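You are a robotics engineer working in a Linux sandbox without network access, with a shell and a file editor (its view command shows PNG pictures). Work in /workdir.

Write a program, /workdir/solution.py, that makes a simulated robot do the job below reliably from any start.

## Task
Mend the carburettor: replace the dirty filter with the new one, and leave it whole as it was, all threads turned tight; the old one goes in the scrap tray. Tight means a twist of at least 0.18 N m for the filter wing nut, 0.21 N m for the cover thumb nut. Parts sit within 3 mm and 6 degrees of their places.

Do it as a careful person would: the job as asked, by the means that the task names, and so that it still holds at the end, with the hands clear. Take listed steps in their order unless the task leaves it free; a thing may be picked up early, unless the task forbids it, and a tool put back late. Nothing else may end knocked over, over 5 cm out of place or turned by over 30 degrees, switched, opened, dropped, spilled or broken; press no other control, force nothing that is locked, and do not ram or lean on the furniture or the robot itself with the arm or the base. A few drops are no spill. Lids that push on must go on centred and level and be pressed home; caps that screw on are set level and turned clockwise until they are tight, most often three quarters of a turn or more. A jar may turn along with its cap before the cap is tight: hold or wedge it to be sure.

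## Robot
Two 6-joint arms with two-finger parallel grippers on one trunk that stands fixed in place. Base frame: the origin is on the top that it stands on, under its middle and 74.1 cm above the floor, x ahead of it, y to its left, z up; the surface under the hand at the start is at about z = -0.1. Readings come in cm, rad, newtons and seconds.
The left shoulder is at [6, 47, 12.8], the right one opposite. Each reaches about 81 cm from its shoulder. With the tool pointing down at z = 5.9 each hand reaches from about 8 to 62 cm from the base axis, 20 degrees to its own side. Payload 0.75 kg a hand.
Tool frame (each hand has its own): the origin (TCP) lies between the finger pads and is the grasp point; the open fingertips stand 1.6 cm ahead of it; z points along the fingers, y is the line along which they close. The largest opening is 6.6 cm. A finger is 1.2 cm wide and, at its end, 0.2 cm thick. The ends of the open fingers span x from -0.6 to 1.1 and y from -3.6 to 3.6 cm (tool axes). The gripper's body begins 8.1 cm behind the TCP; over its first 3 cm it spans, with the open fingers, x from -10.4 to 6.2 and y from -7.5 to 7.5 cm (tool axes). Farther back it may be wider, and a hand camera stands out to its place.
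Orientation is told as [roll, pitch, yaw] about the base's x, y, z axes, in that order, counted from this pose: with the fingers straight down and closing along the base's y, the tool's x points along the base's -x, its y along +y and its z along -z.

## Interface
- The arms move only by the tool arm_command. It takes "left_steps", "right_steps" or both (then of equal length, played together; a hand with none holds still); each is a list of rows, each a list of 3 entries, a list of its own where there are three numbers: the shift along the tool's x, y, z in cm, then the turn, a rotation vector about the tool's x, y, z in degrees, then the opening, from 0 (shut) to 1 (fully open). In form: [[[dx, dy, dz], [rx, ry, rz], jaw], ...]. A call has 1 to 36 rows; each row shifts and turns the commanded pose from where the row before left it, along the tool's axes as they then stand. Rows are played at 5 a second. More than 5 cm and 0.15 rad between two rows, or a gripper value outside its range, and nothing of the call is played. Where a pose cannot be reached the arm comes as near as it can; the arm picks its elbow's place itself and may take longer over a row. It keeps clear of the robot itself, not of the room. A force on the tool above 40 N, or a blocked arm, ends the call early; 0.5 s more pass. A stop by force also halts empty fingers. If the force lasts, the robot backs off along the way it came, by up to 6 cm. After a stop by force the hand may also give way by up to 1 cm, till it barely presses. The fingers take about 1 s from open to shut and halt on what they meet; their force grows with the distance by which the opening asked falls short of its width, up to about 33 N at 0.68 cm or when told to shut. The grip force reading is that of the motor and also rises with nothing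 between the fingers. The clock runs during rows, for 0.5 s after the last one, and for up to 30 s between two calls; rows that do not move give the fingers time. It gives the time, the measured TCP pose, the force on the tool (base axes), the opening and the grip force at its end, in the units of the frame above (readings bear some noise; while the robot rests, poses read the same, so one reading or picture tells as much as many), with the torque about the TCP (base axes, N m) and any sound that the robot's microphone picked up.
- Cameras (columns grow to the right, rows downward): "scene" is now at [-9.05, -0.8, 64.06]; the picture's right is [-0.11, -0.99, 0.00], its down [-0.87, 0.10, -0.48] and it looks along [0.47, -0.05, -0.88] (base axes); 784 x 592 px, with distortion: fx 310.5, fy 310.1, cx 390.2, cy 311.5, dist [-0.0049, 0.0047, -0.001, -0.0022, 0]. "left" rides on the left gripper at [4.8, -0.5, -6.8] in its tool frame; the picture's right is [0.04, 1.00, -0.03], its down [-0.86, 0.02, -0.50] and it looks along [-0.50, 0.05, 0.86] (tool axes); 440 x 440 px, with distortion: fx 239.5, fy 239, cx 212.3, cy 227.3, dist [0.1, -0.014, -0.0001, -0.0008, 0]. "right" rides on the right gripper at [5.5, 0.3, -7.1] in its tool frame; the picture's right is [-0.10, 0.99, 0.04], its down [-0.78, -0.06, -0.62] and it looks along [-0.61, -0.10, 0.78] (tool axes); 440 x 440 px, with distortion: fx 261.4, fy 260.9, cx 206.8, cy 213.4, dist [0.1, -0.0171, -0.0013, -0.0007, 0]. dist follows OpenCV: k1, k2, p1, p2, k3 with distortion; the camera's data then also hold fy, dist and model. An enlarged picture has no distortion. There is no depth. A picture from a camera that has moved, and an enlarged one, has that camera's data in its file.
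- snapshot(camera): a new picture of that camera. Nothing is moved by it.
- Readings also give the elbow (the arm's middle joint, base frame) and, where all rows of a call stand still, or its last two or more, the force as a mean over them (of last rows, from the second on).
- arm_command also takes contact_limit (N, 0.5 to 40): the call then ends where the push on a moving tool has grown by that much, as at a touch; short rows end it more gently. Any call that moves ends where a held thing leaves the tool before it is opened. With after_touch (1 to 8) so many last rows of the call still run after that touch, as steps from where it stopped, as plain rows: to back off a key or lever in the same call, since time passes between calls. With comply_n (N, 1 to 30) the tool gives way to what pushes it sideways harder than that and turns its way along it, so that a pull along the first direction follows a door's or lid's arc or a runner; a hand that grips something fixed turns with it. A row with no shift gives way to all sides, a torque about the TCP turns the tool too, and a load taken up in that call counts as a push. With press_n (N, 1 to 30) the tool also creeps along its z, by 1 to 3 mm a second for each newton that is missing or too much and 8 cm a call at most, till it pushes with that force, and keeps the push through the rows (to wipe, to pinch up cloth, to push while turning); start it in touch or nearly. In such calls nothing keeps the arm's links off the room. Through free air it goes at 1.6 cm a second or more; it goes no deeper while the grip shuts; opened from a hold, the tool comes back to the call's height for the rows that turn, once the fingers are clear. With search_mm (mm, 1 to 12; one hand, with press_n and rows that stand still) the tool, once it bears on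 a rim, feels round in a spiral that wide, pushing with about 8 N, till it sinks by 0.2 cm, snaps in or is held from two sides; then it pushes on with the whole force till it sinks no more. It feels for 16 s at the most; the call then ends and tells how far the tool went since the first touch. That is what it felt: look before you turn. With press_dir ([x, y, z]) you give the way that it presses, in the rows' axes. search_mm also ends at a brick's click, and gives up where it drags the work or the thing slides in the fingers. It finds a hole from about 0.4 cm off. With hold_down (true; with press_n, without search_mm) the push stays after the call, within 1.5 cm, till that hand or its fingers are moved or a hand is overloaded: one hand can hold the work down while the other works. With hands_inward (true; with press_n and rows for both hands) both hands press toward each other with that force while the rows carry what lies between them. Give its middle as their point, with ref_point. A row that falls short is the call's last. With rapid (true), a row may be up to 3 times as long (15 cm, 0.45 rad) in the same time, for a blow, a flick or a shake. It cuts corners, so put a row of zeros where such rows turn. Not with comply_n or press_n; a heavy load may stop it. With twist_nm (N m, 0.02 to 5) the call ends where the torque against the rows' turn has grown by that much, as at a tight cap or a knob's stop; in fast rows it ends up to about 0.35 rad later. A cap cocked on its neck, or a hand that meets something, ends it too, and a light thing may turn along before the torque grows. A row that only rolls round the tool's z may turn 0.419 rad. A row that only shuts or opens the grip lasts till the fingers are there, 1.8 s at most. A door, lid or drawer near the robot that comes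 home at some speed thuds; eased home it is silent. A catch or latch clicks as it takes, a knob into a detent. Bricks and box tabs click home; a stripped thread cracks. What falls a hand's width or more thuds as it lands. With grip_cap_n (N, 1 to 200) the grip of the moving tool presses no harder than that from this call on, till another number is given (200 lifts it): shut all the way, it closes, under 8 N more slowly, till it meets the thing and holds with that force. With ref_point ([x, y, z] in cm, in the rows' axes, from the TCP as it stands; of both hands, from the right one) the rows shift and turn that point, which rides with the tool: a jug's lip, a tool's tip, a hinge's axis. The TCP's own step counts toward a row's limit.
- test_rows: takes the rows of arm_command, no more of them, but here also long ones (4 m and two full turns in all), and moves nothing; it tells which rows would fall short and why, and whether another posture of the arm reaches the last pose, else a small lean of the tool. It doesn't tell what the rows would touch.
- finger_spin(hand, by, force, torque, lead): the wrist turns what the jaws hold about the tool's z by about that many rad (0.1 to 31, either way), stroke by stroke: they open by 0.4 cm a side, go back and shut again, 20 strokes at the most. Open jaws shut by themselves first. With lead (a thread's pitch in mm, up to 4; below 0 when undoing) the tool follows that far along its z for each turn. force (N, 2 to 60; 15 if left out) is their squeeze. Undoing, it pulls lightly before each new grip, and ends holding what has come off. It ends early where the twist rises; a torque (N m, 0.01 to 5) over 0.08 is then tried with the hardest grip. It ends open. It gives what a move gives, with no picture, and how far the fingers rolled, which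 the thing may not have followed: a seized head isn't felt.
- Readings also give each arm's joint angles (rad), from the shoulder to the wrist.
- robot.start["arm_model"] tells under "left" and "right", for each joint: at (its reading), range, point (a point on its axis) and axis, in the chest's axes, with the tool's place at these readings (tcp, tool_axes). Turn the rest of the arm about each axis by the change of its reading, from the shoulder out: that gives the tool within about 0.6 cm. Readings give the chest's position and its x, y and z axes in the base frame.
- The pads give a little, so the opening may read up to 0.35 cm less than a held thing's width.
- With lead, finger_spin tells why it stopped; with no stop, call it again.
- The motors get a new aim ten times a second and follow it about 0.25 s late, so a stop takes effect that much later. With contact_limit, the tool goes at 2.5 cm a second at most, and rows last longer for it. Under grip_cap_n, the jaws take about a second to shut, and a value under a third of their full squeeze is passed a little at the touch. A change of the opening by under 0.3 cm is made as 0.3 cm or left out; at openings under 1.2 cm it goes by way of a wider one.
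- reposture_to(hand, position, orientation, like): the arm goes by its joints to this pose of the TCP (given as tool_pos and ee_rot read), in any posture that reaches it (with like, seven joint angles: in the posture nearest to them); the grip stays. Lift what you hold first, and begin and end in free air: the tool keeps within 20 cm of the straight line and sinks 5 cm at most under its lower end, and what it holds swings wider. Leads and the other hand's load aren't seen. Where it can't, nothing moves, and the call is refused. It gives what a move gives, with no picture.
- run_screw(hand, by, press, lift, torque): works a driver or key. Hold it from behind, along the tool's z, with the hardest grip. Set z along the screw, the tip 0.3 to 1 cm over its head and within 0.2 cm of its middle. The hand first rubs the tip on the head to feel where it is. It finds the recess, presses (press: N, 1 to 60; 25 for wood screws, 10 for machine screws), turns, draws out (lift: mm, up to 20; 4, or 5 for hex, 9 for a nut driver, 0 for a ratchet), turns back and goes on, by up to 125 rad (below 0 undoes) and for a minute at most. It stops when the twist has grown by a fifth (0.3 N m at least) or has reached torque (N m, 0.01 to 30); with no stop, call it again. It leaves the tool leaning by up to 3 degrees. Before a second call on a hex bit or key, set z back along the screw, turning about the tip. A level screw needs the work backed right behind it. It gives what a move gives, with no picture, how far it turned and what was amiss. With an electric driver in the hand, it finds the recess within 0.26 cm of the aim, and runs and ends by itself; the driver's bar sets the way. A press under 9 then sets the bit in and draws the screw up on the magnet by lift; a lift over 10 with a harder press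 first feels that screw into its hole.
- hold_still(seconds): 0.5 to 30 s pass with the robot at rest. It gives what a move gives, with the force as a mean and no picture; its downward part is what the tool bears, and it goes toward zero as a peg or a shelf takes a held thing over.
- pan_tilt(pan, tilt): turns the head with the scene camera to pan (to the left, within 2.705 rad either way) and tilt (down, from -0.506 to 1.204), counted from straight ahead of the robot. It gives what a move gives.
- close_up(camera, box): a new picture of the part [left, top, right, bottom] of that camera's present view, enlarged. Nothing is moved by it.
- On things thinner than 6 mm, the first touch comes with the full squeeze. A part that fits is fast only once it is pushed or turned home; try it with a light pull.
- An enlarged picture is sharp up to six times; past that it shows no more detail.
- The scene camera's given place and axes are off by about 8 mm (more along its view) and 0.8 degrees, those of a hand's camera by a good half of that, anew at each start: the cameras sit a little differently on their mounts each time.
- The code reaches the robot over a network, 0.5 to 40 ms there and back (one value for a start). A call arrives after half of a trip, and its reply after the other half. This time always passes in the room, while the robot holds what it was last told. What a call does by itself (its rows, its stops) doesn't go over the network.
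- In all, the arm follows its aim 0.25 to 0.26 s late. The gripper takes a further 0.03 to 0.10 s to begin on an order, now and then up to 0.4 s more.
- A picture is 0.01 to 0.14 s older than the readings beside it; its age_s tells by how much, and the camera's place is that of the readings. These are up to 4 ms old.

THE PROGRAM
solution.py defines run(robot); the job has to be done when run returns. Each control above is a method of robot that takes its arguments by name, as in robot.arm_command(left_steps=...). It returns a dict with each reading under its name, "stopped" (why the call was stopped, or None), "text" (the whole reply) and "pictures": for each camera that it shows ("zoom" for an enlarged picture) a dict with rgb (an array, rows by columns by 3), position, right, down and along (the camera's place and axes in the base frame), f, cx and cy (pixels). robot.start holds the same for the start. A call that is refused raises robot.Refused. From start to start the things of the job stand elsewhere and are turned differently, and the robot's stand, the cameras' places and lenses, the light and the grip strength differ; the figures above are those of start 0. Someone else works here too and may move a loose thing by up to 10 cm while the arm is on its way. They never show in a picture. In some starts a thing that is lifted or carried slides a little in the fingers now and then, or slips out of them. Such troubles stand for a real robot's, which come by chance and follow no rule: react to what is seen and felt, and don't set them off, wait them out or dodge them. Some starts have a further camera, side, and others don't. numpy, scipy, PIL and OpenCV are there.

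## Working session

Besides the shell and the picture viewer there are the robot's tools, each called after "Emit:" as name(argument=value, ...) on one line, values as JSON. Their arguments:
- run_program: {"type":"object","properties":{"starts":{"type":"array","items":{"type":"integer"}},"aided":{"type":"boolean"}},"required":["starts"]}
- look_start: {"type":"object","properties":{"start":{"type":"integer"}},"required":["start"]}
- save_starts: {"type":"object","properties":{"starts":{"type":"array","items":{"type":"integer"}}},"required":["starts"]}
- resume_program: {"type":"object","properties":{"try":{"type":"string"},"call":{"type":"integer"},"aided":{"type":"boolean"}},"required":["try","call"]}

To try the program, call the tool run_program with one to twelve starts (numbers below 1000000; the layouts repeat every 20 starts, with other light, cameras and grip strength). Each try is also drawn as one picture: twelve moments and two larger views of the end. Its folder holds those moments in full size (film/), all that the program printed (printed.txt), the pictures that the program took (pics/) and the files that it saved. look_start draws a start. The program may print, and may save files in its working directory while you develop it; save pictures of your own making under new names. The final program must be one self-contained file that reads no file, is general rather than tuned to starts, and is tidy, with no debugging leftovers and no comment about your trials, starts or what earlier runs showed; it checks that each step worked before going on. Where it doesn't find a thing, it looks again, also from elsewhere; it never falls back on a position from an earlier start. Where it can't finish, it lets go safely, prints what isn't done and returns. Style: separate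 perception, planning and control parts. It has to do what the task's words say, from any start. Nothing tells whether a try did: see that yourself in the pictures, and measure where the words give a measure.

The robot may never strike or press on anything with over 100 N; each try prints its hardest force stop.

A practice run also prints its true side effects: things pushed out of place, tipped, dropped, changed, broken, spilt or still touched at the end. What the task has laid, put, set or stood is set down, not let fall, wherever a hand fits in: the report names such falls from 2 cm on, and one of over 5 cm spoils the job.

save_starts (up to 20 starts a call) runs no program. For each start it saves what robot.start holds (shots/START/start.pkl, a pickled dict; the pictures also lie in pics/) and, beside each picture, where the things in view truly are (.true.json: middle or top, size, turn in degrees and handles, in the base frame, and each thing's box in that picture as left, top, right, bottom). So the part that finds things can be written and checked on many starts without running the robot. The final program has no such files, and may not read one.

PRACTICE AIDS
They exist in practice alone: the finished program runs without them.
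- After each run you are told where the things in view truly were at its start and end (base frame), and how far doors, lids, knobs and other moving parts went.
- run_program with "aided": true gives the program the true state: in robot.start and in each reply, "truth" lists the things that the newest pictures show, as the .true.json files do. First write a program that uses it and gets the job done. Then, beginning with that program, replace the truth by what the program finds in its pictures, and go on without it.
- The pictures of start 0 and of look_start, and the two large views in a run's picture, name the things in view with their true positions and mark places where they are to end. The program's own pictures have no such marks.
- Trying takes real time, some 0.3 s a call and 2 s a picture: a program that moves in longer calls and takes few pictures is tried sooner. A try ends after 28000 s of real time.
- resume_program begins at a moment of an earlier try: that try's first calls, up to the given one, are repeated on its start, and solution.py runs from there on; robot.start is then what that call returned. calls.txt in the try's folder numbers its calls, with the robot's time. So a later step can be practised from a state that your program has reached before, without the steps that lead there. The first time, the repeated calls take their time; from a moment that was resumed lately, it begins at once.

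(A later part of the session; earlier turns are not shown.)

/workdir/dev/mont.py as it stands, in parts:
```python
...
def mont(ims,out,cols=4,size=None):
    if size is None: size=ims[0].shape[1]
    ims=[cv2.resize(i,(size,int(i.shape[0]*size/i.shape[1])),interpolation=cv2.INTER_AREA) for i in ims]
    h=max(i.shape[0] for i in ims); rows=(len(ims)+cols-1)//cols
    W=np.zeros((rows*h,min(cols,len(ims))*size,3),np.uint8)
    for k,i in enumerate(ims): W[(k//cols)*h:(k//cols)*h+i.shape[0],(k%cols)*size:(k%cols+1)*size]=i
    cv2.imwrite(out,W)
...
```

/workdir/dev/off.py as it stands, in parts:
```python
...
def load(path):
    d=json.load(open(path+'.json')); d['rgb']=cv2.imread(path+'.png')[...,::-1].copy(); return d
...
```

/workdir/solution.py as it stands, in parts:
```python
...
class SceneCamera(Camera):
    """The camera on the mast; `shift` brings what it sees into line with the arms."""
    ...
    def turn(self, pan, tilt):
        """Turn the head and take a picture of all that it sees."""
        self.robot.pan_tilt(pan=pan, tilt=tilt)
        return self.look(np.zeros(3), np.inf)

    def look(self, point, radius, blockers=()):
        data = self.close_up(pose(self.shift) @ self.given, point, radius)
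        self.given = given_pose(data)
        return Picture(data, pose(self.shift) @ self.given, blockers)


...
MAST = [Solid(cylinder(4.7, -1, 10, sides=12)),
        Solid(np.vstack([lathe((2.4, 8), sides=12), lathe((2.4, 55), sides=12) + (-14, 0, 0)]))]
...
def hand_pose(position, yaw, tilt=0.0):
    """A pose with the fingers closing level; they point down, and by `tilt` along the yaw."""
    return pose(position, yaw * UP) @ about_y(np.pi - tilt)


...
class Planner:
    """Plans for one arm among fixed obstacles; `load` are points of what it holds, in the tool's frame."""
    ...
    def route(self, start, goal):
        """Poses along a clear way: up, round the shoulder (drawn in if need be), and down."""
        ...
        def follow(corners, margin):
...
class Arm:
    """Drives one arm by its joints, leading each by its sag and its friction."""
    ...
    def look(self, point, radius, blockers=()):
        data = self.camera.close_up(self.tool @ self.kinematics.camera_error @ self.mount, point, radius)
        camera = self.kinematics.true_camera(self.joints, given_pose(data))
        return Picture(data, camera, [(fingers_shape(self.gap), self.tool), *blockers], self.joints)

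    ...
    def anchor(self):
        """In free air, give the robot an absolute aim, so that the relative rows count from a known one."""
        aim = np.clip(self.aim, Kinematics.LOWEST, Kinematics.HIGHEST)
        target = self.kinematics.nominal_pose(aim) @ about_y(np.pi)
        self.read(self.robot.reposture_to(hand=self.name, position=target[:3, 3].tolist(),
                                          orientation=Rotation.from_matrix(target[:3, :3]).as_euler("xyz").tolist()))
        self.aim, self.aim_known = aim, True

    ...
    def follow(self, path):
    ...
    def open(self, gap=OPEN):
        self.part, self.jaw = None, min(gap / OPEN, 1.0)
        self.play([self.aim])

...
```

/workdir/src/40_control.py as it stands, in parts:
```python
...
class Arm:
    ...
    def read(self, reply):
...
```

```bash
cd /workdir && cat /tmp/exp.py; echo ------; cat dev/off.py; echo -----; cat dev/layouts.py; echo ----; cat dev/mont.py; ls runs | tail -30
```

```text
import pickle
np.set_printoptions(precision=2,suppress=True,linewidth=200)
LOG=open('log.txt','w')
def log(*a): print(*a,file=LOG,flush=True)
def run(robot):
    arms=[Arm(robot,n) for n in ('left','right')]
    for a in arms:
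        a.anchor(); log(a.lead*1e3)
        P=Planner(a.kinematics,[(s,np.eye(4)) for s in MAST])
        a.follow(P.route(a.tool,hand_pose(a.kinematics.shoulder+(24,0,18),0)))
    sc=SceneCamera(robot); wide=sc.turn(0,1.1); near=sc.look(np.array([20,-3,0]),33)
    r=robot.hold_still(seconds=.5); T={t['name']:t for t in r['truth'] if 'centre' in t}
    D=dict(wide=wide,near=near,truth=T,views={})
    l=T['leaflet']; a=(l['yaw']+90)*DEG; z=l['foot_top_z'][0]
    c=np.r_[T['filter cover']['centre'][:2],z]
    W=World(pose(c),pose(np.r_[l['centre'][:2],z]-9.65*heading(a),a*UP),pose(np.r_[T['scrap tray']['centre'][:2],z]),[a.kinematics.shoulder for a in arms])
    for a in arms:
        P=Planner(a.kinematics,W.obstacles()); V=[]
        for t in P.viewpoints(a.mount,c+17*UP,9 if a.name=='left' else 5):
            a.follow(P.route(a.tool,t)); log(a.name,a.joints,(t-a.tool)[:3,3],a.lead*1e3,a.force)
            V.append(a.look(c+16*UP,7.5))
        D['views'][a.name]=(a.mount,a.kinematics.shoulder,V)
        a.follow(P.route(a.tool,hand_pose(a.kinematics.shoulder+(24,0,18),0)))
    def raw(p): return dict(rgb=p.rgb.astype(np.uint8),f=p.focal,cx=p.centre[0],cy=p.centre[1],position=p.given[:3,3],right=p.given[:3,0],down=p.given[:3,1],along=p.given[:3,2],q=p.joints)
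    D['wide']=raw(wide);D['near']=raw(near);D['views']={k:(m,s,[raw(p) for p in V]) for k,(m,s,V) in D['views'].items()}
    pickle.dump(D,open('data.pkl','wb'))
------
# offline helpers: library + picture loading + overlays
import glob,os,sys,json,pickle,time
for _f in sorted(glob.glob('/workdir/src/*.py')): exec(compile(open(_f).read(),_f,'exec'))
np.set_printoptions(precision=2,suppress=True,linewidth=200)
sys.path.insert(0,'/workdir/dev'); from mont import mont
def load(path):
    d=json.load(open(path+'.json')); d['rgb']=cv2.imread(path+'.png')[...,::-1].copy(); return d
def overlay(pic,items,text='',up=1):
    im=cv2.resize((255*(pic.rgb[...,::-1]/255)**.8).astype(np.uint8),None,fx=up,fy=up)
    for shape,place,*c in items:
        P,N,_=pic.outline(shape,place,260)
        for u in pic.project(apply(place,P)): cv2.circle(im,tuple((((u+.5)*up-.5)*16).astype(int)),14,c[0] if c else (0,255,0),-1,cv2.LINE_AA,4)
    cv2.putText(im,text,(4,im.shape[0]-8),0,.55*im.shape[1]/440,(0,255,255),2); return im
-----
import json,numpy as np,pickle,glob
def truth(i):
    d={}
    for k in (i%20,i%20+20):
        for f in glob.glob(f'/workdir/shots/{k}/pics/*.true.json'):
            for x in json.load(open(f))['things']:
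                if 'centre' in x: d.setdefault(x['name'],x)
    return d
if __name__=='__main__':
  for i in range(20):
    d=truth(i)
    s=pickle.load(open(f'shots/{i}/start.pkl','rb'))
    def f(n):
        if n not in d: return n+' none'
        c=np.array(d[n]['centre']); return f"({c[0]:5.1f},{c[1]:5.1f}) L{np.hypot(c[0]-6,c[1]-47):3.0f} R{np.hypot(c[0]-6,c[1]+47):3.0f}"
    l=d.get('leaflet')
    print(f'{i:2d}','carb',f('filter cover'),'| new',f('new filter'),'| tray',f('scrap tray'),d.get('scrap tray',{}).get('yaw'),'| leaf',l and (l['centre'][:2],l['yaw']),len(s['pictures']),round(d['filter cover']['foot_top_z'][0]-8.8,1))
----
import sys,cv2,numpy as np
def mont(ims,out,cols=4,size=None):
    if size is None: size=ims[0].shape[1]
    ims=[cv2.resize(i,(size,int(i.shape[0]*size/i.shape[1])),interpolation=cv2.INTER_AREA) for i in ims]
    h=max(i.shape[0] for i in ims); rows=(len(ims)+cols-1)//cols
    W=np.zeros((rows*h,min(cols,len(ims))*size,3),np.uint8)
    for k,i in enumerate(ims): W[(k//cols)*h:(k//cols)*h+i.shape[0],(k%cols)*size:(k%cols+1)*size]=i
    cv2.imwrite(out,W)
if __name__=='__main__':
    import os
    ims=[]
    for f in sys.argv[4:]:
        i=cv2.imread(f); cv2.putText(i,os.path.basename(f)[:-4],(4,22),0,0.7,(0,255,255),2); ims.append(i)
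    mont(ims,sys.argv[1],int(sys.argv[2]),int(sys.argv[3]))
002_start13
004_start0
005_start0
005_start20
005_start40
006_start0
006_start14
006_start6
007_start0
008_start0
009_start0
010_start0
011_start0
012_start0
013_start0
014_start0
015_start0
016_start0
016_start6
017_start0
017_start6
018_start0
018_start6
018_start7
019_start0
019_start7
020_start0
020_start12
020_start8
```

```bash
cd /workdir && ls runs/020_start0 runs/020_start0/pics && python dev/mont.py /tmp/m.png 2 784 runs/020_start0/pics/*zoom*.png runs/020_start8/pics/*zoom*.png && python dev/layouts.py
```

```text
runs/020_start0:
calls.txt
film
film.png
log.txt
pics
printed.txt
solution.py

runs/020_start0/pics:
000_left.json
000_left.png
000_right.json
000_right.png
000_scene.json
000_scene.png
008_zoom.json
008_zoom.png
009_zoom.json
009_zoom.png
 0 carb ( 30.7,  7.7) L 46 R 60 | new ( 17.5,  2.0) L 46 R 50 | tray ( 23.3,-22.6) L 72 R 30 -91.0 | leaf ([47.5, 7.2], -96.0) 3 -0.1
 1 carb ( 27.9, 12.6) L 41 R 63 | new ( 32.0, -2.8) L 56 R 51 | tray ( 25.8,-15.4) L 65 R 37 -65.0 | leaf ([49.1, 25.4], -79.0) 3 -0.5
 2 carb ( 18.1,  6.9) L 42 R 55 | new ( 29.7, -1.9) L 54 R 51 | tray ( 21.4,-15.1) L 64 R 35 180.0 | leaf ([48.8, 12.1], -90.0) 3 -0.5
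 3 carb ( 30.2, 13.1) L 42 R 65 | new ( 20.4,  6.4) L 43 R 55 | tray ( 32.5,-11.8) L 64 R 44 -171.0 | leaf ([53.0, 1.7], -88.0) 3 -0.7
 4 carb ( 32.7, 11.5) L 44 R 64 | new ( 33.1, -1.1) L 55 R 53 | tray ( 25.2,-19.3) L 69 R 34 -85.0 | leaf ([56.1, 19.6], -78.0) 3 -0.7
 5 carb ( 28.4,  9.1) L 44 R 60 | new ( 30.7, -8.7) L 61 R 46 | tray ( 20.7,-21.4) L 70 R 30 -95.0 | leaf ([60.2, 0.6], -86.0) 3 -0.3
 6 carb ( 22.9, 12.0) L 39 R 61 | new ( 32.5, -6.6) L 60 R 48 | tray ( 18.4,-17.0) L 65 R 32 -94.0 | leaf ([49.9, 3.2], -85.0) 3 -0.5
 7 carb ( 29.1, 12.2) L 42 R 64 | new ( 24.2,  3.3) L 47 R 53 | tray ( 27.5,-18.4) L 69 R 36 -79.0 | leaf ([56.8, 2.7], -89.0) 3 -0.8
 8 carb ( 29.7, -1.1) L 54 R 52 | new ( 37.3,-25.4) L 79 R 38 | tray ( 18.4,-30.8) L 79 R 20 -106.0 | leaf None 4 -0.3
 9 carb ( 24.6, 12.0) L 40 R 62 | new ( 30.1, -7.1) L 59 R 47 | tray ( 15.8,-19.3) L 67 R 29 -102.0 | leaf ([53.6, 8.5], -96.0) 3 -0.2
10 carb ( 20.6,  7.1) L 42 R 56 | new ( 31.0,  4.5) L 49 R 57 | tray ( 14.9, -8.4) L 56 R 40 109.0 | leaf ([49.0, -1.2], -83.0) 4 -0.8
11 carb ( 29.2, 11.8) L 42 R 63 | new ( 18.1,  7.8) L 41 R 56 | tray ( 38.1,-11.5) L 67 R 48 63.0 | leaf ([57.5, 19.6], -82.0) 3 -0.1
12 carb ( 11.5,  5.3) L 42 R 53 | new (  3.0, 13.8) L 33 R 61 | tray (  3.7,-25.0) L 72 R 22 -90.0 | leaf ([37.9, 4.6], -90.0) 4 -0.6
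13 carb ( 22.2,  8.0) L 42 R 57 | new ( 26.7, -5.1) L 56 R 47 | tray ( 12.9,-23.5) L 71 R 24 -104.0 | leaf ([50.3, 10.4], -82.0) 3 -0.2
14 carb ( 18.8, 12.0) L 37 R 60 | new ( 27.3, 16.9) L 37 R 67 | tray scrap tray none None | leaf ([43.9, 24.7], -96.0) 3 -0.8
15 carb ( 31.4, 12.7) L 43 R 65 | new ( 31.8, -5.3) L 58 R 49 | tray ( 26.9,-16.8) L 67 R 37 -101.0 | leaf ([54.3, 22.9], -86.0) 4 -0.3
16 carb ( 29.1, 10.8) L 43 R 62 | new ( 19.6,  5.6) L 44 R 54 | tray ( 18.4,-19.5) L 68 R 30 -100.0 | leaf ([54.9, -3.1], -95.0) 3 -0.7
17 carb ( 21.4,  1.9) L 48 R 51 | new ( 35.5,-17.2) L 71 R 42 | tray ( 13.5,-28.6) L 76 R 20 -104.0 | leaf None 3 -0.1
18 carb ( 32.1, 12.5) L 43 R 65 | new ( 36.8,  0.6) L 56 R 57 | tray ( 27.5,-17.9) L 68 R 36 -93.0 | leaf ([60.4, 11.3], -76.0) 4 -0.7
19 carb ( 24.0,  9.4) L 42 R 59 | new ( 19.4, -3.6) L 52 R 45 | tray ( 16.3,-22.4) L 70 R 27 -105.0 | leaf ([52.0, 0.4], -86.0) 3 -0.7
```

View /tmp/m.png

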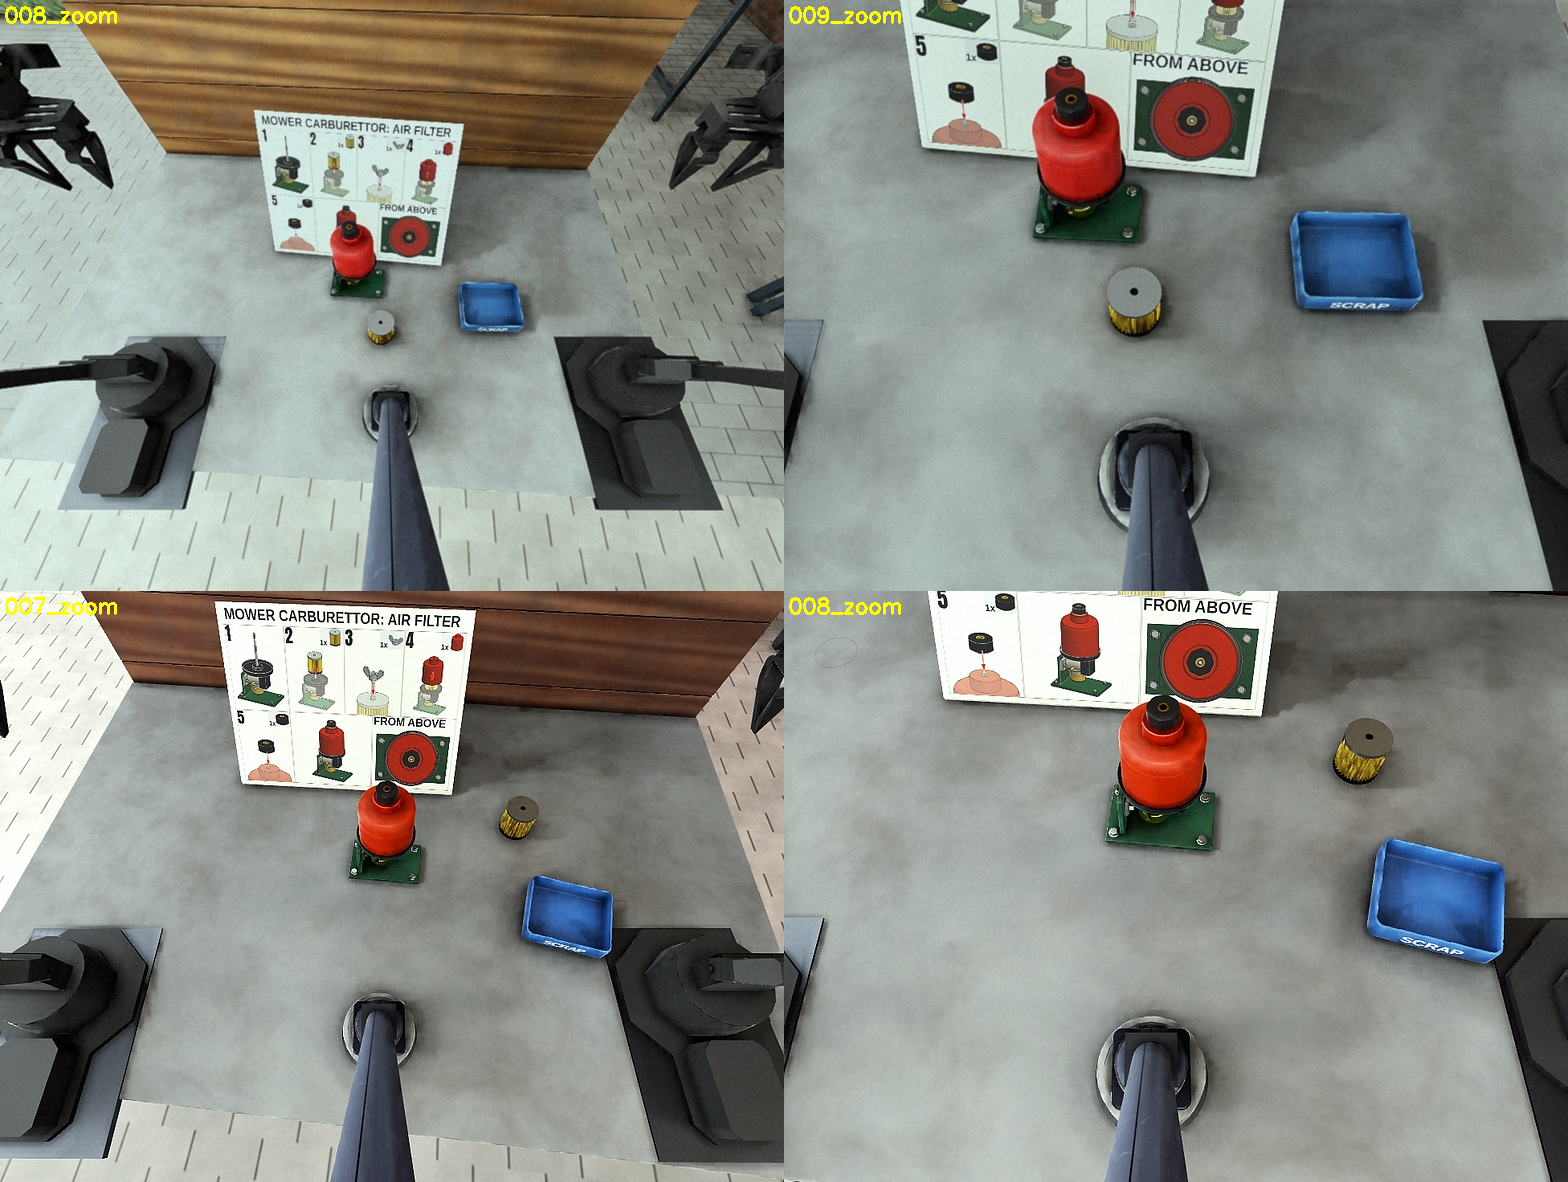

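```bash
cd /workdir && cat > /tmp/exp0.py <<'EOF'
import pickle
def run(robot):
    T={t['name']:t for t in robot.start['truth'] if 'centre' in t}
    arms=[Arm(robot,n) for n in ('left','right')]
    for a in arms:
        a.anchor()
        P=Planner(a.kinematics,[(s,np.eye(4)) for s in MAST])
        a.follow(P.route(a.tool,hand_pose(a.kinematics.shoulder+(24,0,18),0)))
    sc=SceneCamera(robot); wide=sc.turn(0,1.0); near=sc.look(np.array([20,-3,0]),33)
    r=robot.snapshot(camera='scene'); T.update({t['name']:t for t in r['truth'] if 'centre' in t})
    def raw(p): return dict(rgb=p.rgb.astype(np.uint8),f=p.focal,cx=p.centre[0],cy=p.centre[1],position=p.given[:3,3],right=p.given[:3,0],down=p.given[:3,1],along=p.given[:3,2],q=p.joints)
    pickle.dump(dict(wide=raw(wide),near=raw(near),truth=T),open('data.pkl','wb'))
    print(round(wide.focal),wide.rgb.shape,len(T))
EOF
cat src/*.py /tmp/exp0.py > solution.py
```

```text
(no output)
```

Emit:
run_program(starts=[100,101,102,103,104,105,106,107,108,109], aided=true)

```text
start 100: the program ran to its end; ended at 10 s after 8 calls; force stops 0; side effects: none; picture: runs/021_start100/film.png
truly, at the start (base frame, cm): new filter middle [17.5, 2.0, 2.8], turned 49.0 degrees; filter cover middle [30.7, 7.7, 13.3], turned -93.0 degrees; cover thumb nut middle [30.7, 7.7, 18.8], turned 178.0 degrees; scrap tray top [23.3, -22.6, 0.3], turned -91.0 degrees; scrap tray middle [23.3, -22.6, 1.5], turned -91.0 degrees; leaflet middle [47.5, 7.2, 13.2], turned -96.0 degrees
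truly, at the end (base frame, cm): new filter middle [17.5, 2.0, 2.8], turned 49.0 degrees; filter cover middle [30.7, 7.7, 13.3], turned -93.0 degrees; cover thumb nut middle [30.7, 7.7, 18.8], turned 178.0 degrees; scrap tray top [23.3, -22.6, 0.3], turned -91.0 degrees; scrap tray middle [23.3, -22.6, 1.5], turned -91.0 degrees
335 (591, 784, 3) 5

start 101: the program ran to its end; ended at 10 s after 8 calls; force stops 0; side effects: none; picture: runs/021_start101/film.png
truly, at the start (base frame, cm): new filter middle [32.0, -2.8, 2.4], turned 103.0 degrees; filter cover middle [27.9, 12.6, 12.9], turned -83.0 degrees; cover thumb nut middle [27.9, 12.6, 18.5], turned 136.0 degrees; scrap tray top [25.8, -15.4, -0.1], turned -65.0 degrees; leaflet middle [49.1, 25.4, 12.8], turned -79.0 degrees; scrap tray middle [25.8, -15.4, 1.1], turned -65.0 degrees
truly, at the end (base frame, cm): new filter middle [32.0, -2.8, 2.4], turned 103.0 degrees; filter cover middle [27.9, 12.6, 12.9], turned -83.0 degrees; cover thumb nut middle [27.9, 12.6, 18.5], turned 136.0 degrees; scrap tray top [25.8, -15.4, -0.1], turned -65.0 degrees; leaflet middle [49.1, 25.4, 12.8], turned -79.0 degrees; scrap tray middle [25.8, -15.4, 1.1], turned -65.0 degrees
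297 (591, 784, 3) 5

start 102: the program ran to its end; ended at 15 s after 8 calls; force stops 0; side effects: none; picture: runs/021_start102/film.png
truly, at the start (base frame, cm): new filter middle [29.7, -1.9, 2.3], turned -44.0 degrees; filter cover middle [18.1, 6.9, 12.9], turned -86.0 degrees; cover thumb nut middle [18.1, 6.9, 18.3], turned -86.0 degrees; scrap tray top [21.4, -15.1, -0.2], turned 180.0 degrees; leaflet middle [48.8, 12.1, 12.7], turned -90.0 degrees; scrap tray middle [21.4, -15.1, 1.0], turned 180.0 degrees
truly, at the end (base frame, cm): new filter middle [29.7, -1.9, 2.3], turned -44.0 degrees; filter cover middle [18.1, 6.9, 12.9], turned -86.0 degrees; cover thumb nut middle [18.1, 6.9, 18.3], turned -86.0 degrees; scrap tray top [21.4, -15.1, -0.2], turned 180.0 degrees
385 (591, 784, 3) 5

start 103: the program ran to its end; ended at 9 s after 8 calls; force stops 0; side effects: none; picture: runs/021_start103/film.png
truly, at the start (base frame, cm): new filter middle [20.4, 6.4, 2.2], turned 52.0 degrees; filter cover middle [30.2, 13.1, 12.7], turned -85.0 degrees; cover thumb nut middle [30.2, 13.1, 18.1], turned -85.0 degrees; scrap tray top [32.5, -11.8, -0.3], turned -171.0 degrees; leaflet middle [53.0, 1.7, 12.6], turned -88.0 degrees
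truly, at the end (base frame, cm): new filter middle [20.4, 6.4, 2.2], turned 52.0 degrees; filter cover middle [30.2, 13.1, 12.7], turned -85.0 degrees; cover thumb nut middle [30.2, 13.1, 18.1], turned -85.0 degrees; scrap tray top [32.5, -11.8, -0.3], turned -171.0 degrees
366 (591, 784, 3) 4

start 104: the program ran to its end; ended at 10 s after 8 calls; force stops 0; side effects: none; picture: runs/021_start104/film.png
truly, at the start (base frame, cm): new filter middle [33.1, -1.1, 2.2], turned -160.0 degrees; filter cover middle [32.7, 11.5, 12.7], turned -87.0 degrees; cover thumb nut middle [32.7, 11.5, 18.1], turned 28.0 degrees; scrap tray top [25.2, -19.3, -0.3], turned -85.0 degrees; leaflet middle [56.1, 19.6, 12.6], turned -78.0 degrees; scrap tray middle [25.2, -19.3, 0.9], turned -85.0 degrees
truly, at the end (base frame, cm): new filter middle [33.1, -1.1, 2.2], turned -160.0 degrees; filter cover middle [32.7, 11.5, 12.7], turned -87.0 degrees; cover thumb nut middle [32.7, 11.5, 18.1], turned 28.0 degrees; scrap tray top [25.2, -19.3, -0.3], turned -85.0 degrees; scrap tray middle [25.2, -19.3, 0.9], turned -85.0 degrees; leaflet middle [56.1, 19.6, 12.6], turned -78.0 degrees
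330 (591, 784, 3) 5

start 105: the program ran to its end; ended at 10 s after 8 calls; force stops 0; side effects: none; picture: runs/021_start105/film.png
truly, at the start (base frame, cm): new filter middle [30.7, -8.7, 2.6], turned 88.0 degrees; filter cover middle [28.4, 9.1, 13.1], turned -89.0 degrees; cover thumb nut middle [28.4, 9.1, 18.7], turned 148.0 degrees; scrap tray top [20.7, -21.4, 0.1], turned -95.0 degrees; scrap tray middle [20.7, -21.4, 1.3], turned -95.0 degrees
truly, at the end (base frame, cm): new filter middle [30.7, -8.7, 2.6], turned 88.0 degrees; filter cover middle [28.4, 9.1, 13.1], turned -89.0 degrees; cover thumb nut middle [28.4, 9.1, 18.7], turned 148.0 degrees; scrap tray top [20.7, -21.4, 0.1], turned -95.0 degrees; scrap tray middle [20.7, -21.4, 1.3], turned -95.0 degrees
416 (591, 784, 3) 4

start 106: the program ran to its end; ended at 15 s after 8 calls; force stops 0; side effects: none; picture: runs/021_start106/film.png
truly, at the start (base frame, cm): new filter middle [32.5, -6.6, 2.4], turned -30.0 degrees; filter cover middle [22.9, 12.0, 12.9], turned -89.0 degrees; cover thumb nut middle [22.9, 12.0, 18.3], turned -89.0 degrees; scrap tray top [18.4, -17.0, -0.1], turned -94.0 degrees; scrap tray middle [18.4, -17.0, 1.1], turned -94.0 degrees; leaflet middle [49.9, 3.2, 12.8], turned -85.0 degrees
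truly, at the end (base frame, cm): new filter middle [32.5, -6.6, 2.4], turned -30.0 degrees; filter cover middle [22.9, 12.0, 12.9], turned -89.0 degrees; cover thumb nut middle [22.9, 12.0, 18.3], turned -89.0 degrees; scrap tray top [18.4, -17.0, -0.1], turned -94.0 degrees; scrap tray middle [18.4, -17.0, 1.1], turned -94.0 degrees
333 (591, 784, 3) 5

start 107: the program ran to its end; ended at 9 s after 8 calls; force stops 0; side effects: none; picture: runs/021_start107/film.png
truly, at the start (base frame, cm): new filter middle [24.2, 3.3, 2.1], turned -90.0 degrees; filter cover middle [29.1, 12.2, 12.6], turned -83.0 degrees; cover thumb nut middle [29.1, 12.2, 18.1], turned 156.0 degrees; scrap tray top [27.5, -18.4, -0.4], turned -79.0 degrees; leaflet middle [56.8, 2.7, 12.5], turned -89.0 degrees; scrap tray middle [27.5, -18.4, 0.8], turned -79.0 degrees
truly, at the end (base frame, cm): new filter middle [24.2, 3.3, 2.1], turned -90.0 degrees; filter cover middle [29.1, 12.2, 12.6], turned -83.0 degrees; cover thumb nut middle [29.1, 12.2, 18.1], turned 156.0 degrees; scrap tray top [27.5, -18.4, -0.4], turned -79.0 degrees; scrap tray middle [27.5, -18.4, 0.8], turned -79.0 degrees
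377 (591, 784, 3) 5

start 108: the program ran to its end; ended at 7 s after 8 calls; force stops 0; side effects: none; picture: runs/021_start108/film.png
truly, at the start (base frame, cm): new filter middle [37.3, -25.4, 2.6], turned -153.0 degrees; filter cover middle [29.7, -1.1, 13.1], turned -96.0 degrees; cover thumb nut middle [29.7, -1.1, 18.6], turned -146.0 degrees; scrap tray top [18.4, -30.8, 0.1], turned -106.0 degrees; scrap tray middle [18.4, -30.8, 1.3], turned -106.0 degrees
truly, at the end (base frame, cm): new filter middle [37.3, -25.4, 2.6], turned -153.0 degrees; filter cover middle [29.7, -1.1, 13.1], turned -96.0 degrees; cover thumb nut middle [29.7, -1.1, 18.6], turned -146.0 degrees; scrap tray top [18.4, -30.8, 0.1], turned -106.0 degrees; scrap tray middle [18.4, -30.8, 1.3], turned -106.0 degrees
318 (591, 784, 3) 4

start 109: the program ran to its end; ended at 10 s after 8 calls; force stops 0; side effects: none; picture: runs/021_start109/film.png
truly, at the start (base frame, cm): new filter middle [30.1, -7.2, 2.7], turned 85.0 degrees; filter cover middle [24.6, 12.0, 13.2], turned -93.0 degrees; cover thumb nut middle [24.6, 12.0, 18.7], turned -10.0 degrees; scrap tray top [15.8, -19.3, 0.2], turned -102.0 degrees; scrap tray middle [15.8, -19.3, 1.4], turned -102.0 degrees; leaflet middle [53.6, 8.5, 13.1], turned -96.0 degrees
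truly, at the end (base frame, cm): new filter middle [30.1, -7.2, 2.7], turned 85.0 degrees; filter cover middle [24.6, 12.0, 13.2], turned -93.0 degrees; cover thumb nut middle [24.6, 12.0, 18.7], turned -10.0 degrees; scrap tray top [15.8, -19.3, 0.2], turned -102.0 degrees; scrap tray middle [15.8, -19.3, 1.4], turned -102.0 degrees
419 (591, 784, 3) 5
```

Emit:
run_program(starts=[110,111,112,113,114,115,116,117,118,119], aided=true)

```text
start 110: the program ran to its end; ended at 10 s after 8 calls; force stops 0; side effects: none; picture: runs/022_start110/film.png
truly, at the start (base frame, cm): new filter middle [31.0, 4.5, 2.1], turned 163.0 degrees; filter cover middle [20.6, 7.1, 12.6], turned -92.0 degrees; cover thumb nut middle [20.6, 7.1, 18.2], turned 145.0 degrees; scrap tray top [14.9, -8.4, -0.4], turned 109.0 degrees; leaflet middle [49.0, -1.1, 12.5], turned -83.0 degrees; scrap tray middle [14.9, -8.4, 0.8], turned 109.0 degrees
truly, at the end (base frame, cm): new filter middle [31.0, 4.5, 2.1], turned 163.0 degrees; filter cover middle [20.6, 7.1, 12.6], turned -92.0 degrees; cover thumb nut middle [20.6, 7.1, 18.2], turned 145.0 degrees; scrap tray top [14.9, -8.4, -0.4], turned 109.0 degrees
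396 (591, 784, 3) 5

start 111: the program ran to its end; ended at 8 s after 8 calls; force stops 0; side effects: none; picture: runs/022_start111/film.png
truly, at the start (base frame, cm): new filter middle [18.1, 7.8, 2.8], turned 167.0 degrees; filter cover middle [29.2, 11.8, 13.3], turned -83.0 degrees; cover thumb nut middle [29.2, 11.8, 18.8], turned 98.0 degrees; scrap tray top [38.1, -11.5, 0.3], turned 63.0 degrees; leaflet middle [57.5, 19.6, 13.1], turned -82.0 degrees
truly, at the end (base frame, cm): new filter middle [18.1, 7.8, 2.8], turned 167.0 degrees; filter cover middle [29.2, 11.8, 13.3], turned -83.0 degrees; cover thumb nut middle [29.2, 11.8, 18.8], turned 98.0 degrees; scrap tray top [38.1, -11.5, 0.3], turned 63.0 degrees; leaflet middle [57.5, 19.6, 13.1], turned -82.0 degrees
408 (591, 784, 3) 4

start 112: the program ran to its end; ended at 16 s after 8 calls; force stops 0; side effects: none; picture: runs/022_start112/film.png
truly, at the start (base frame, cm): new filter middle [3.0, 13.8, 2.3], turned -144.0 degrees; filter cover middle [11.5, 5.3, 12.8], turned -90.0 degrees; cover thumb nut middle [11.5, 5.3, 18.3], turned 54.0 degrees; scrap tray top [3.7, -25.0, -0.2], turned -90.0 degrees; leaflet middle [37.9, 4.6, 12.6], turned -90.0 degrees; scrap tray middle [3.7, -25.0, 1.0], turned -90.0 degrees
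truly, at the end (base frame, cm): new filter middle [3.0, 13.8, 2.3], turned -144.0 degrees; filter cover middle [11.5, 5.3, 12.8], turned -90.0 degrees; cover thumb nut middle [11.5, 5.3, 18.3], turned 54.0 degrees; scrap tray top [3.7, -25.0, -0.2], turned -90.0 degrees
375 (591, 784, 3) 5

start 113: the program ran to its end; ended at 8 s after 8 calls; force stops 0; side effects: none; picture: runs/022_start113/film.png
truly, at the start (base frame, cm): new filter middle [26.7, -5.2, 2.7], turned 150.0 degrees; filter cover middle [22.2, 8.0, 13.2], turned -93.0 degrees; cover thumb nut middle [22.2, 8.0, 18.7], turned 76.0 degrees; scrap tray top [12.9, -23.5, 0.2], turned -104.0 degrees; scrap tray middle [12.9, -23.5, 1.4], turned -104.0 degrees
truly, at the end (base frame, cm): new filter middle [26.7, -5.2, 2.7], turned 150.0 degrees; filter cover middle [22.2, 8.0, 13.2], turned -93.0 degrees; cover thumb nut middle [22.2, 8.0, 18.7], turned 76.0 degrees; scrap tray top [12.9, -23.5, 0.2], turned -104.0 degrees; scrap tray middle [12.9, -23.5, 1.4], turned -104.0 degrees
385 (591, 784, 3) 4

start 114: the program ran to its end; ended at 6 s after 8 calls; force stops 0; side effects: none; picture: runs/022_start114/film.png
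truly, at the start (base frame, cm): new filter middle [27.3, 16.9, 2.1], turned -161.0 degrees; filter cover middle [18.8, 12.0, 12.6], turned -88.0 degrees; cover thumb nut middle [18.8, 12.0, 18.1], turned 53.0 degrees; scrap tray top [12.8, -16.4, -0.4], turned -91.0 degrees; leaflet middle [43.9, 24.7, 12.5], turned -96.0 degrees
truly, at the end (base frame, cm): new filter middle [27.3, 16.9, 2.1], turned -161.0 degrees; filter cover middle [18.8, 12.0, 12.6], turned -88.0 degrees; cover thumb nut middle [18.8, 12.0, 18.1], turned 53.0 degrees; scrap tray top [12.8, -16.4, -0.4], turned -91.0 degrees; leaflet middle [43.9, 24.7, 12.5], turned -96.0 degrees
395 (591, 784, 3) 4

start 115: the program ran to its end; ended at 15 s after 8 calls; force stops 0; side effects: none; picture: runs/022_start115/film.png
truly, at the start (base frame, cm): new filter middle [31.8, -5.3, 2.6], turned -74.0 degrees; filter cover middle [31.4, 12.7, 13.1], turned -87.0 degrees; cover thumb nut middle [31.4, 12.7, 18.5], turned -87.0 degrees; scrap tray top [26.9, -16.8, 0.1], turned -101.0 degrees; scrap tray middle [26.9, -16.8, 1.3], turned -101.0 degrees; leaflet middle [54.3, 22.9, 13.0], turned -86.0 degrees
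truly, at the end (base frame, cm): new filter middle [31.8, -5.3, 2.6], turned -74.0 degrees; filter cover middle [31.4, 12.7, 13.1], turned -87.0 degrees; cover thumb nut middle [31.4, 12.7, 18.5], turned -87.0 degrees; scrap tray top [26.9, -16.8, 0.1], turned -101.0 degrees; leaflet middle [54.3, 22.9, 13.0], turned -86.0 degrees; scrap tray middle [26.9, -16.8, 1.3], turned -101.0 degrees
323 (591, 784, 3) 5

start 116: the program ran to its end; ended at 9 s after 8 calls; force stops 0; side effects: none; picture: runs/022_start116/film.png
truly, at the start (base frame, cm): new filter middle [19.6, 5.6, 2.2], turned 162.0 degrees; filter cover middle [29.1, 10.8, 12.7], turned -94.0 degrees; cover thumb nut middle [29.1, 10.8, 18.2], turned 130.0 degrees; scrap tray top [18.4, -19.5, -0.3], turned -100.0 degrees; leaflet middle [54.9, -3.1, 12.6], turned -95.0 degrees; scrap tray middle [18.4, -19.5, 0.9], turned -100.0 degrees
truly, at the end (base frame, cm): new filter middle [19.6, 5.6, 2.2], turned 162.0 degrees; filter cover middle [29.1, 10.8, 12.7], turned -94.0 degrees; cover thumb nut middle [29.1, 10.8, 18.2], turned 130.0 degrees; scrap tray top [18.4, -19.5, -0.3], turned -100.0 degrees; scrap tray middle [18.4, -19.5, 0.9], turned -100.0 degrees
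413 (591, 784, 3) 5

start 117: the program ran to its end; ended at 6 s after 8 calls; force stops 0; side effects: none; picture: runs/022_start117/film.png
truly, at the start (base frame, cm): new filter middle [35.5, -17.2, 2.8], turned 143.0 degrees; filter cover middle [21.4, 1.9, 13.3], turned -92.0 degrees; cover thumb nut middle [21.4, 1.9, 18.8], turned -29.0 degrees; scrap tray top [13.5, -28.6, 0.3], turned -104.0 degrees; scrap tray middle [13.5, -28.6, 1.5], turned -104.0 degrees
truly, at the end (base frame, cm): new filter middle [35.5, -17.2, 2.8], turned 143.0 degrees; filter cover middle [21.4, 1.9, 13.3], turned -92.0 degrees; cover thumb nut middle [21.4, 1.9, 18.8], turned -29.0 degrees; scrap tray top [13.5, -28.6, 0.3], turned -104.0 degrees; scrap tray middle [13.5, -28.6, 1.5], turned -104.0 degrees; leaflet middle [39.9, 10.0, 13.1], turned -97.0 degrees
368 (591, 784, 3) 5

start 118: the program ran to its end; ended at 9 s after 8 calls; force stops 0; side effects: none; picture: runs/022_start118/film.png
truly, at the start (base frame, cm): new filter middle [36.8, 0.6, 2.2], turned 41.0 degrees; filter cover middle [32.1, 12.5, 12.7], turned -87.0 degrees; cover thumb nut middle [32.1, 12.5, 18.1], turned 69.0 degrees; scrap tray top [27.5, -17.9, -0.3], turned -93.0 degrees; leaflet middle [60.4, 11.3, 12.5], turned -76.0 degrees; scrap tray middle [27.5, -17.9, 0.9], turned -93.0 degrees
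truly, at the end (base frame, cm): new filter middle [36.8, 0.6, 2.2], turned 41.0 degrees; filter cover middle [32.1, 12.5, 12.7], turned -87.0 degrees; cover thumb nut middle [32.1, 12.5, 18.1], turned 69.0 degrees; scrap tray top [27.5, -17.9, -0.3], turned -93.0 degrees; scrap tray middle [27.5, -17.9, 0.9], turned -93.0 degrees
378 (591, 784, 3) 5

start 119: the program ran to its end; ended at 16 s after 8 calls; force stops 0; side effects: none; picture: runs/022_start119/film.png
truly, at the start (base frame, cm): new filter middle [19.4, -3.6, 2.2], turned 98.0 degrees; filter cover middle [24.0, 9.4, 12.7], turned -91.0 degrees; cover thumb nut middle [24.0, 9.4, 18.2], turned 120.0 degrees; scrap tray top [16.3, -22.4, -0.3], turned -105.0 degrees; scrap tray middle [16.3, -22.4, 0.9], turned -105.0 degrees; leaflet middle [52.0, 0.4, 12.5], turned -86.0 degrees
truly, at the end (base frame, cm): new filter middle [19.4, -3.6, 2.2], turned 98.0 degrees; filter cover middle [24.0, 9.4, 12.7], turned -91.0 degrees; cover thumb nut middle [24.0, 9.4, 18.2], turned 120.0 degrees; scrap tray top [16.3, -22.4, -0.3], turned -105.0 degrees; scrap tray middle [16.3, -22.4, 0.9], turned -105.0 degrees
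409 (591, 784, 3) 5
```

```bash
cd /workdir && cat > /tmp/a.py <<'EOF'
exec(open('/workdir/dev/off.py').read())
fs=sorted(glob.glob('runs/02[12]_start1*/data.pkl'))
ims=[]
for f in fs:
    D=pickle.load(open(f,'rb')); im=D['wide']['rgb'][...,::-1].copy(); cv2.putText(im,f[14:17],(5,40),0,1.4,(0,255,255),3); ims.append(im)
mont(ims,'/tmp/m.png',5,390)
EOF
python /tmp/a.py
```

```text
(no output)
```

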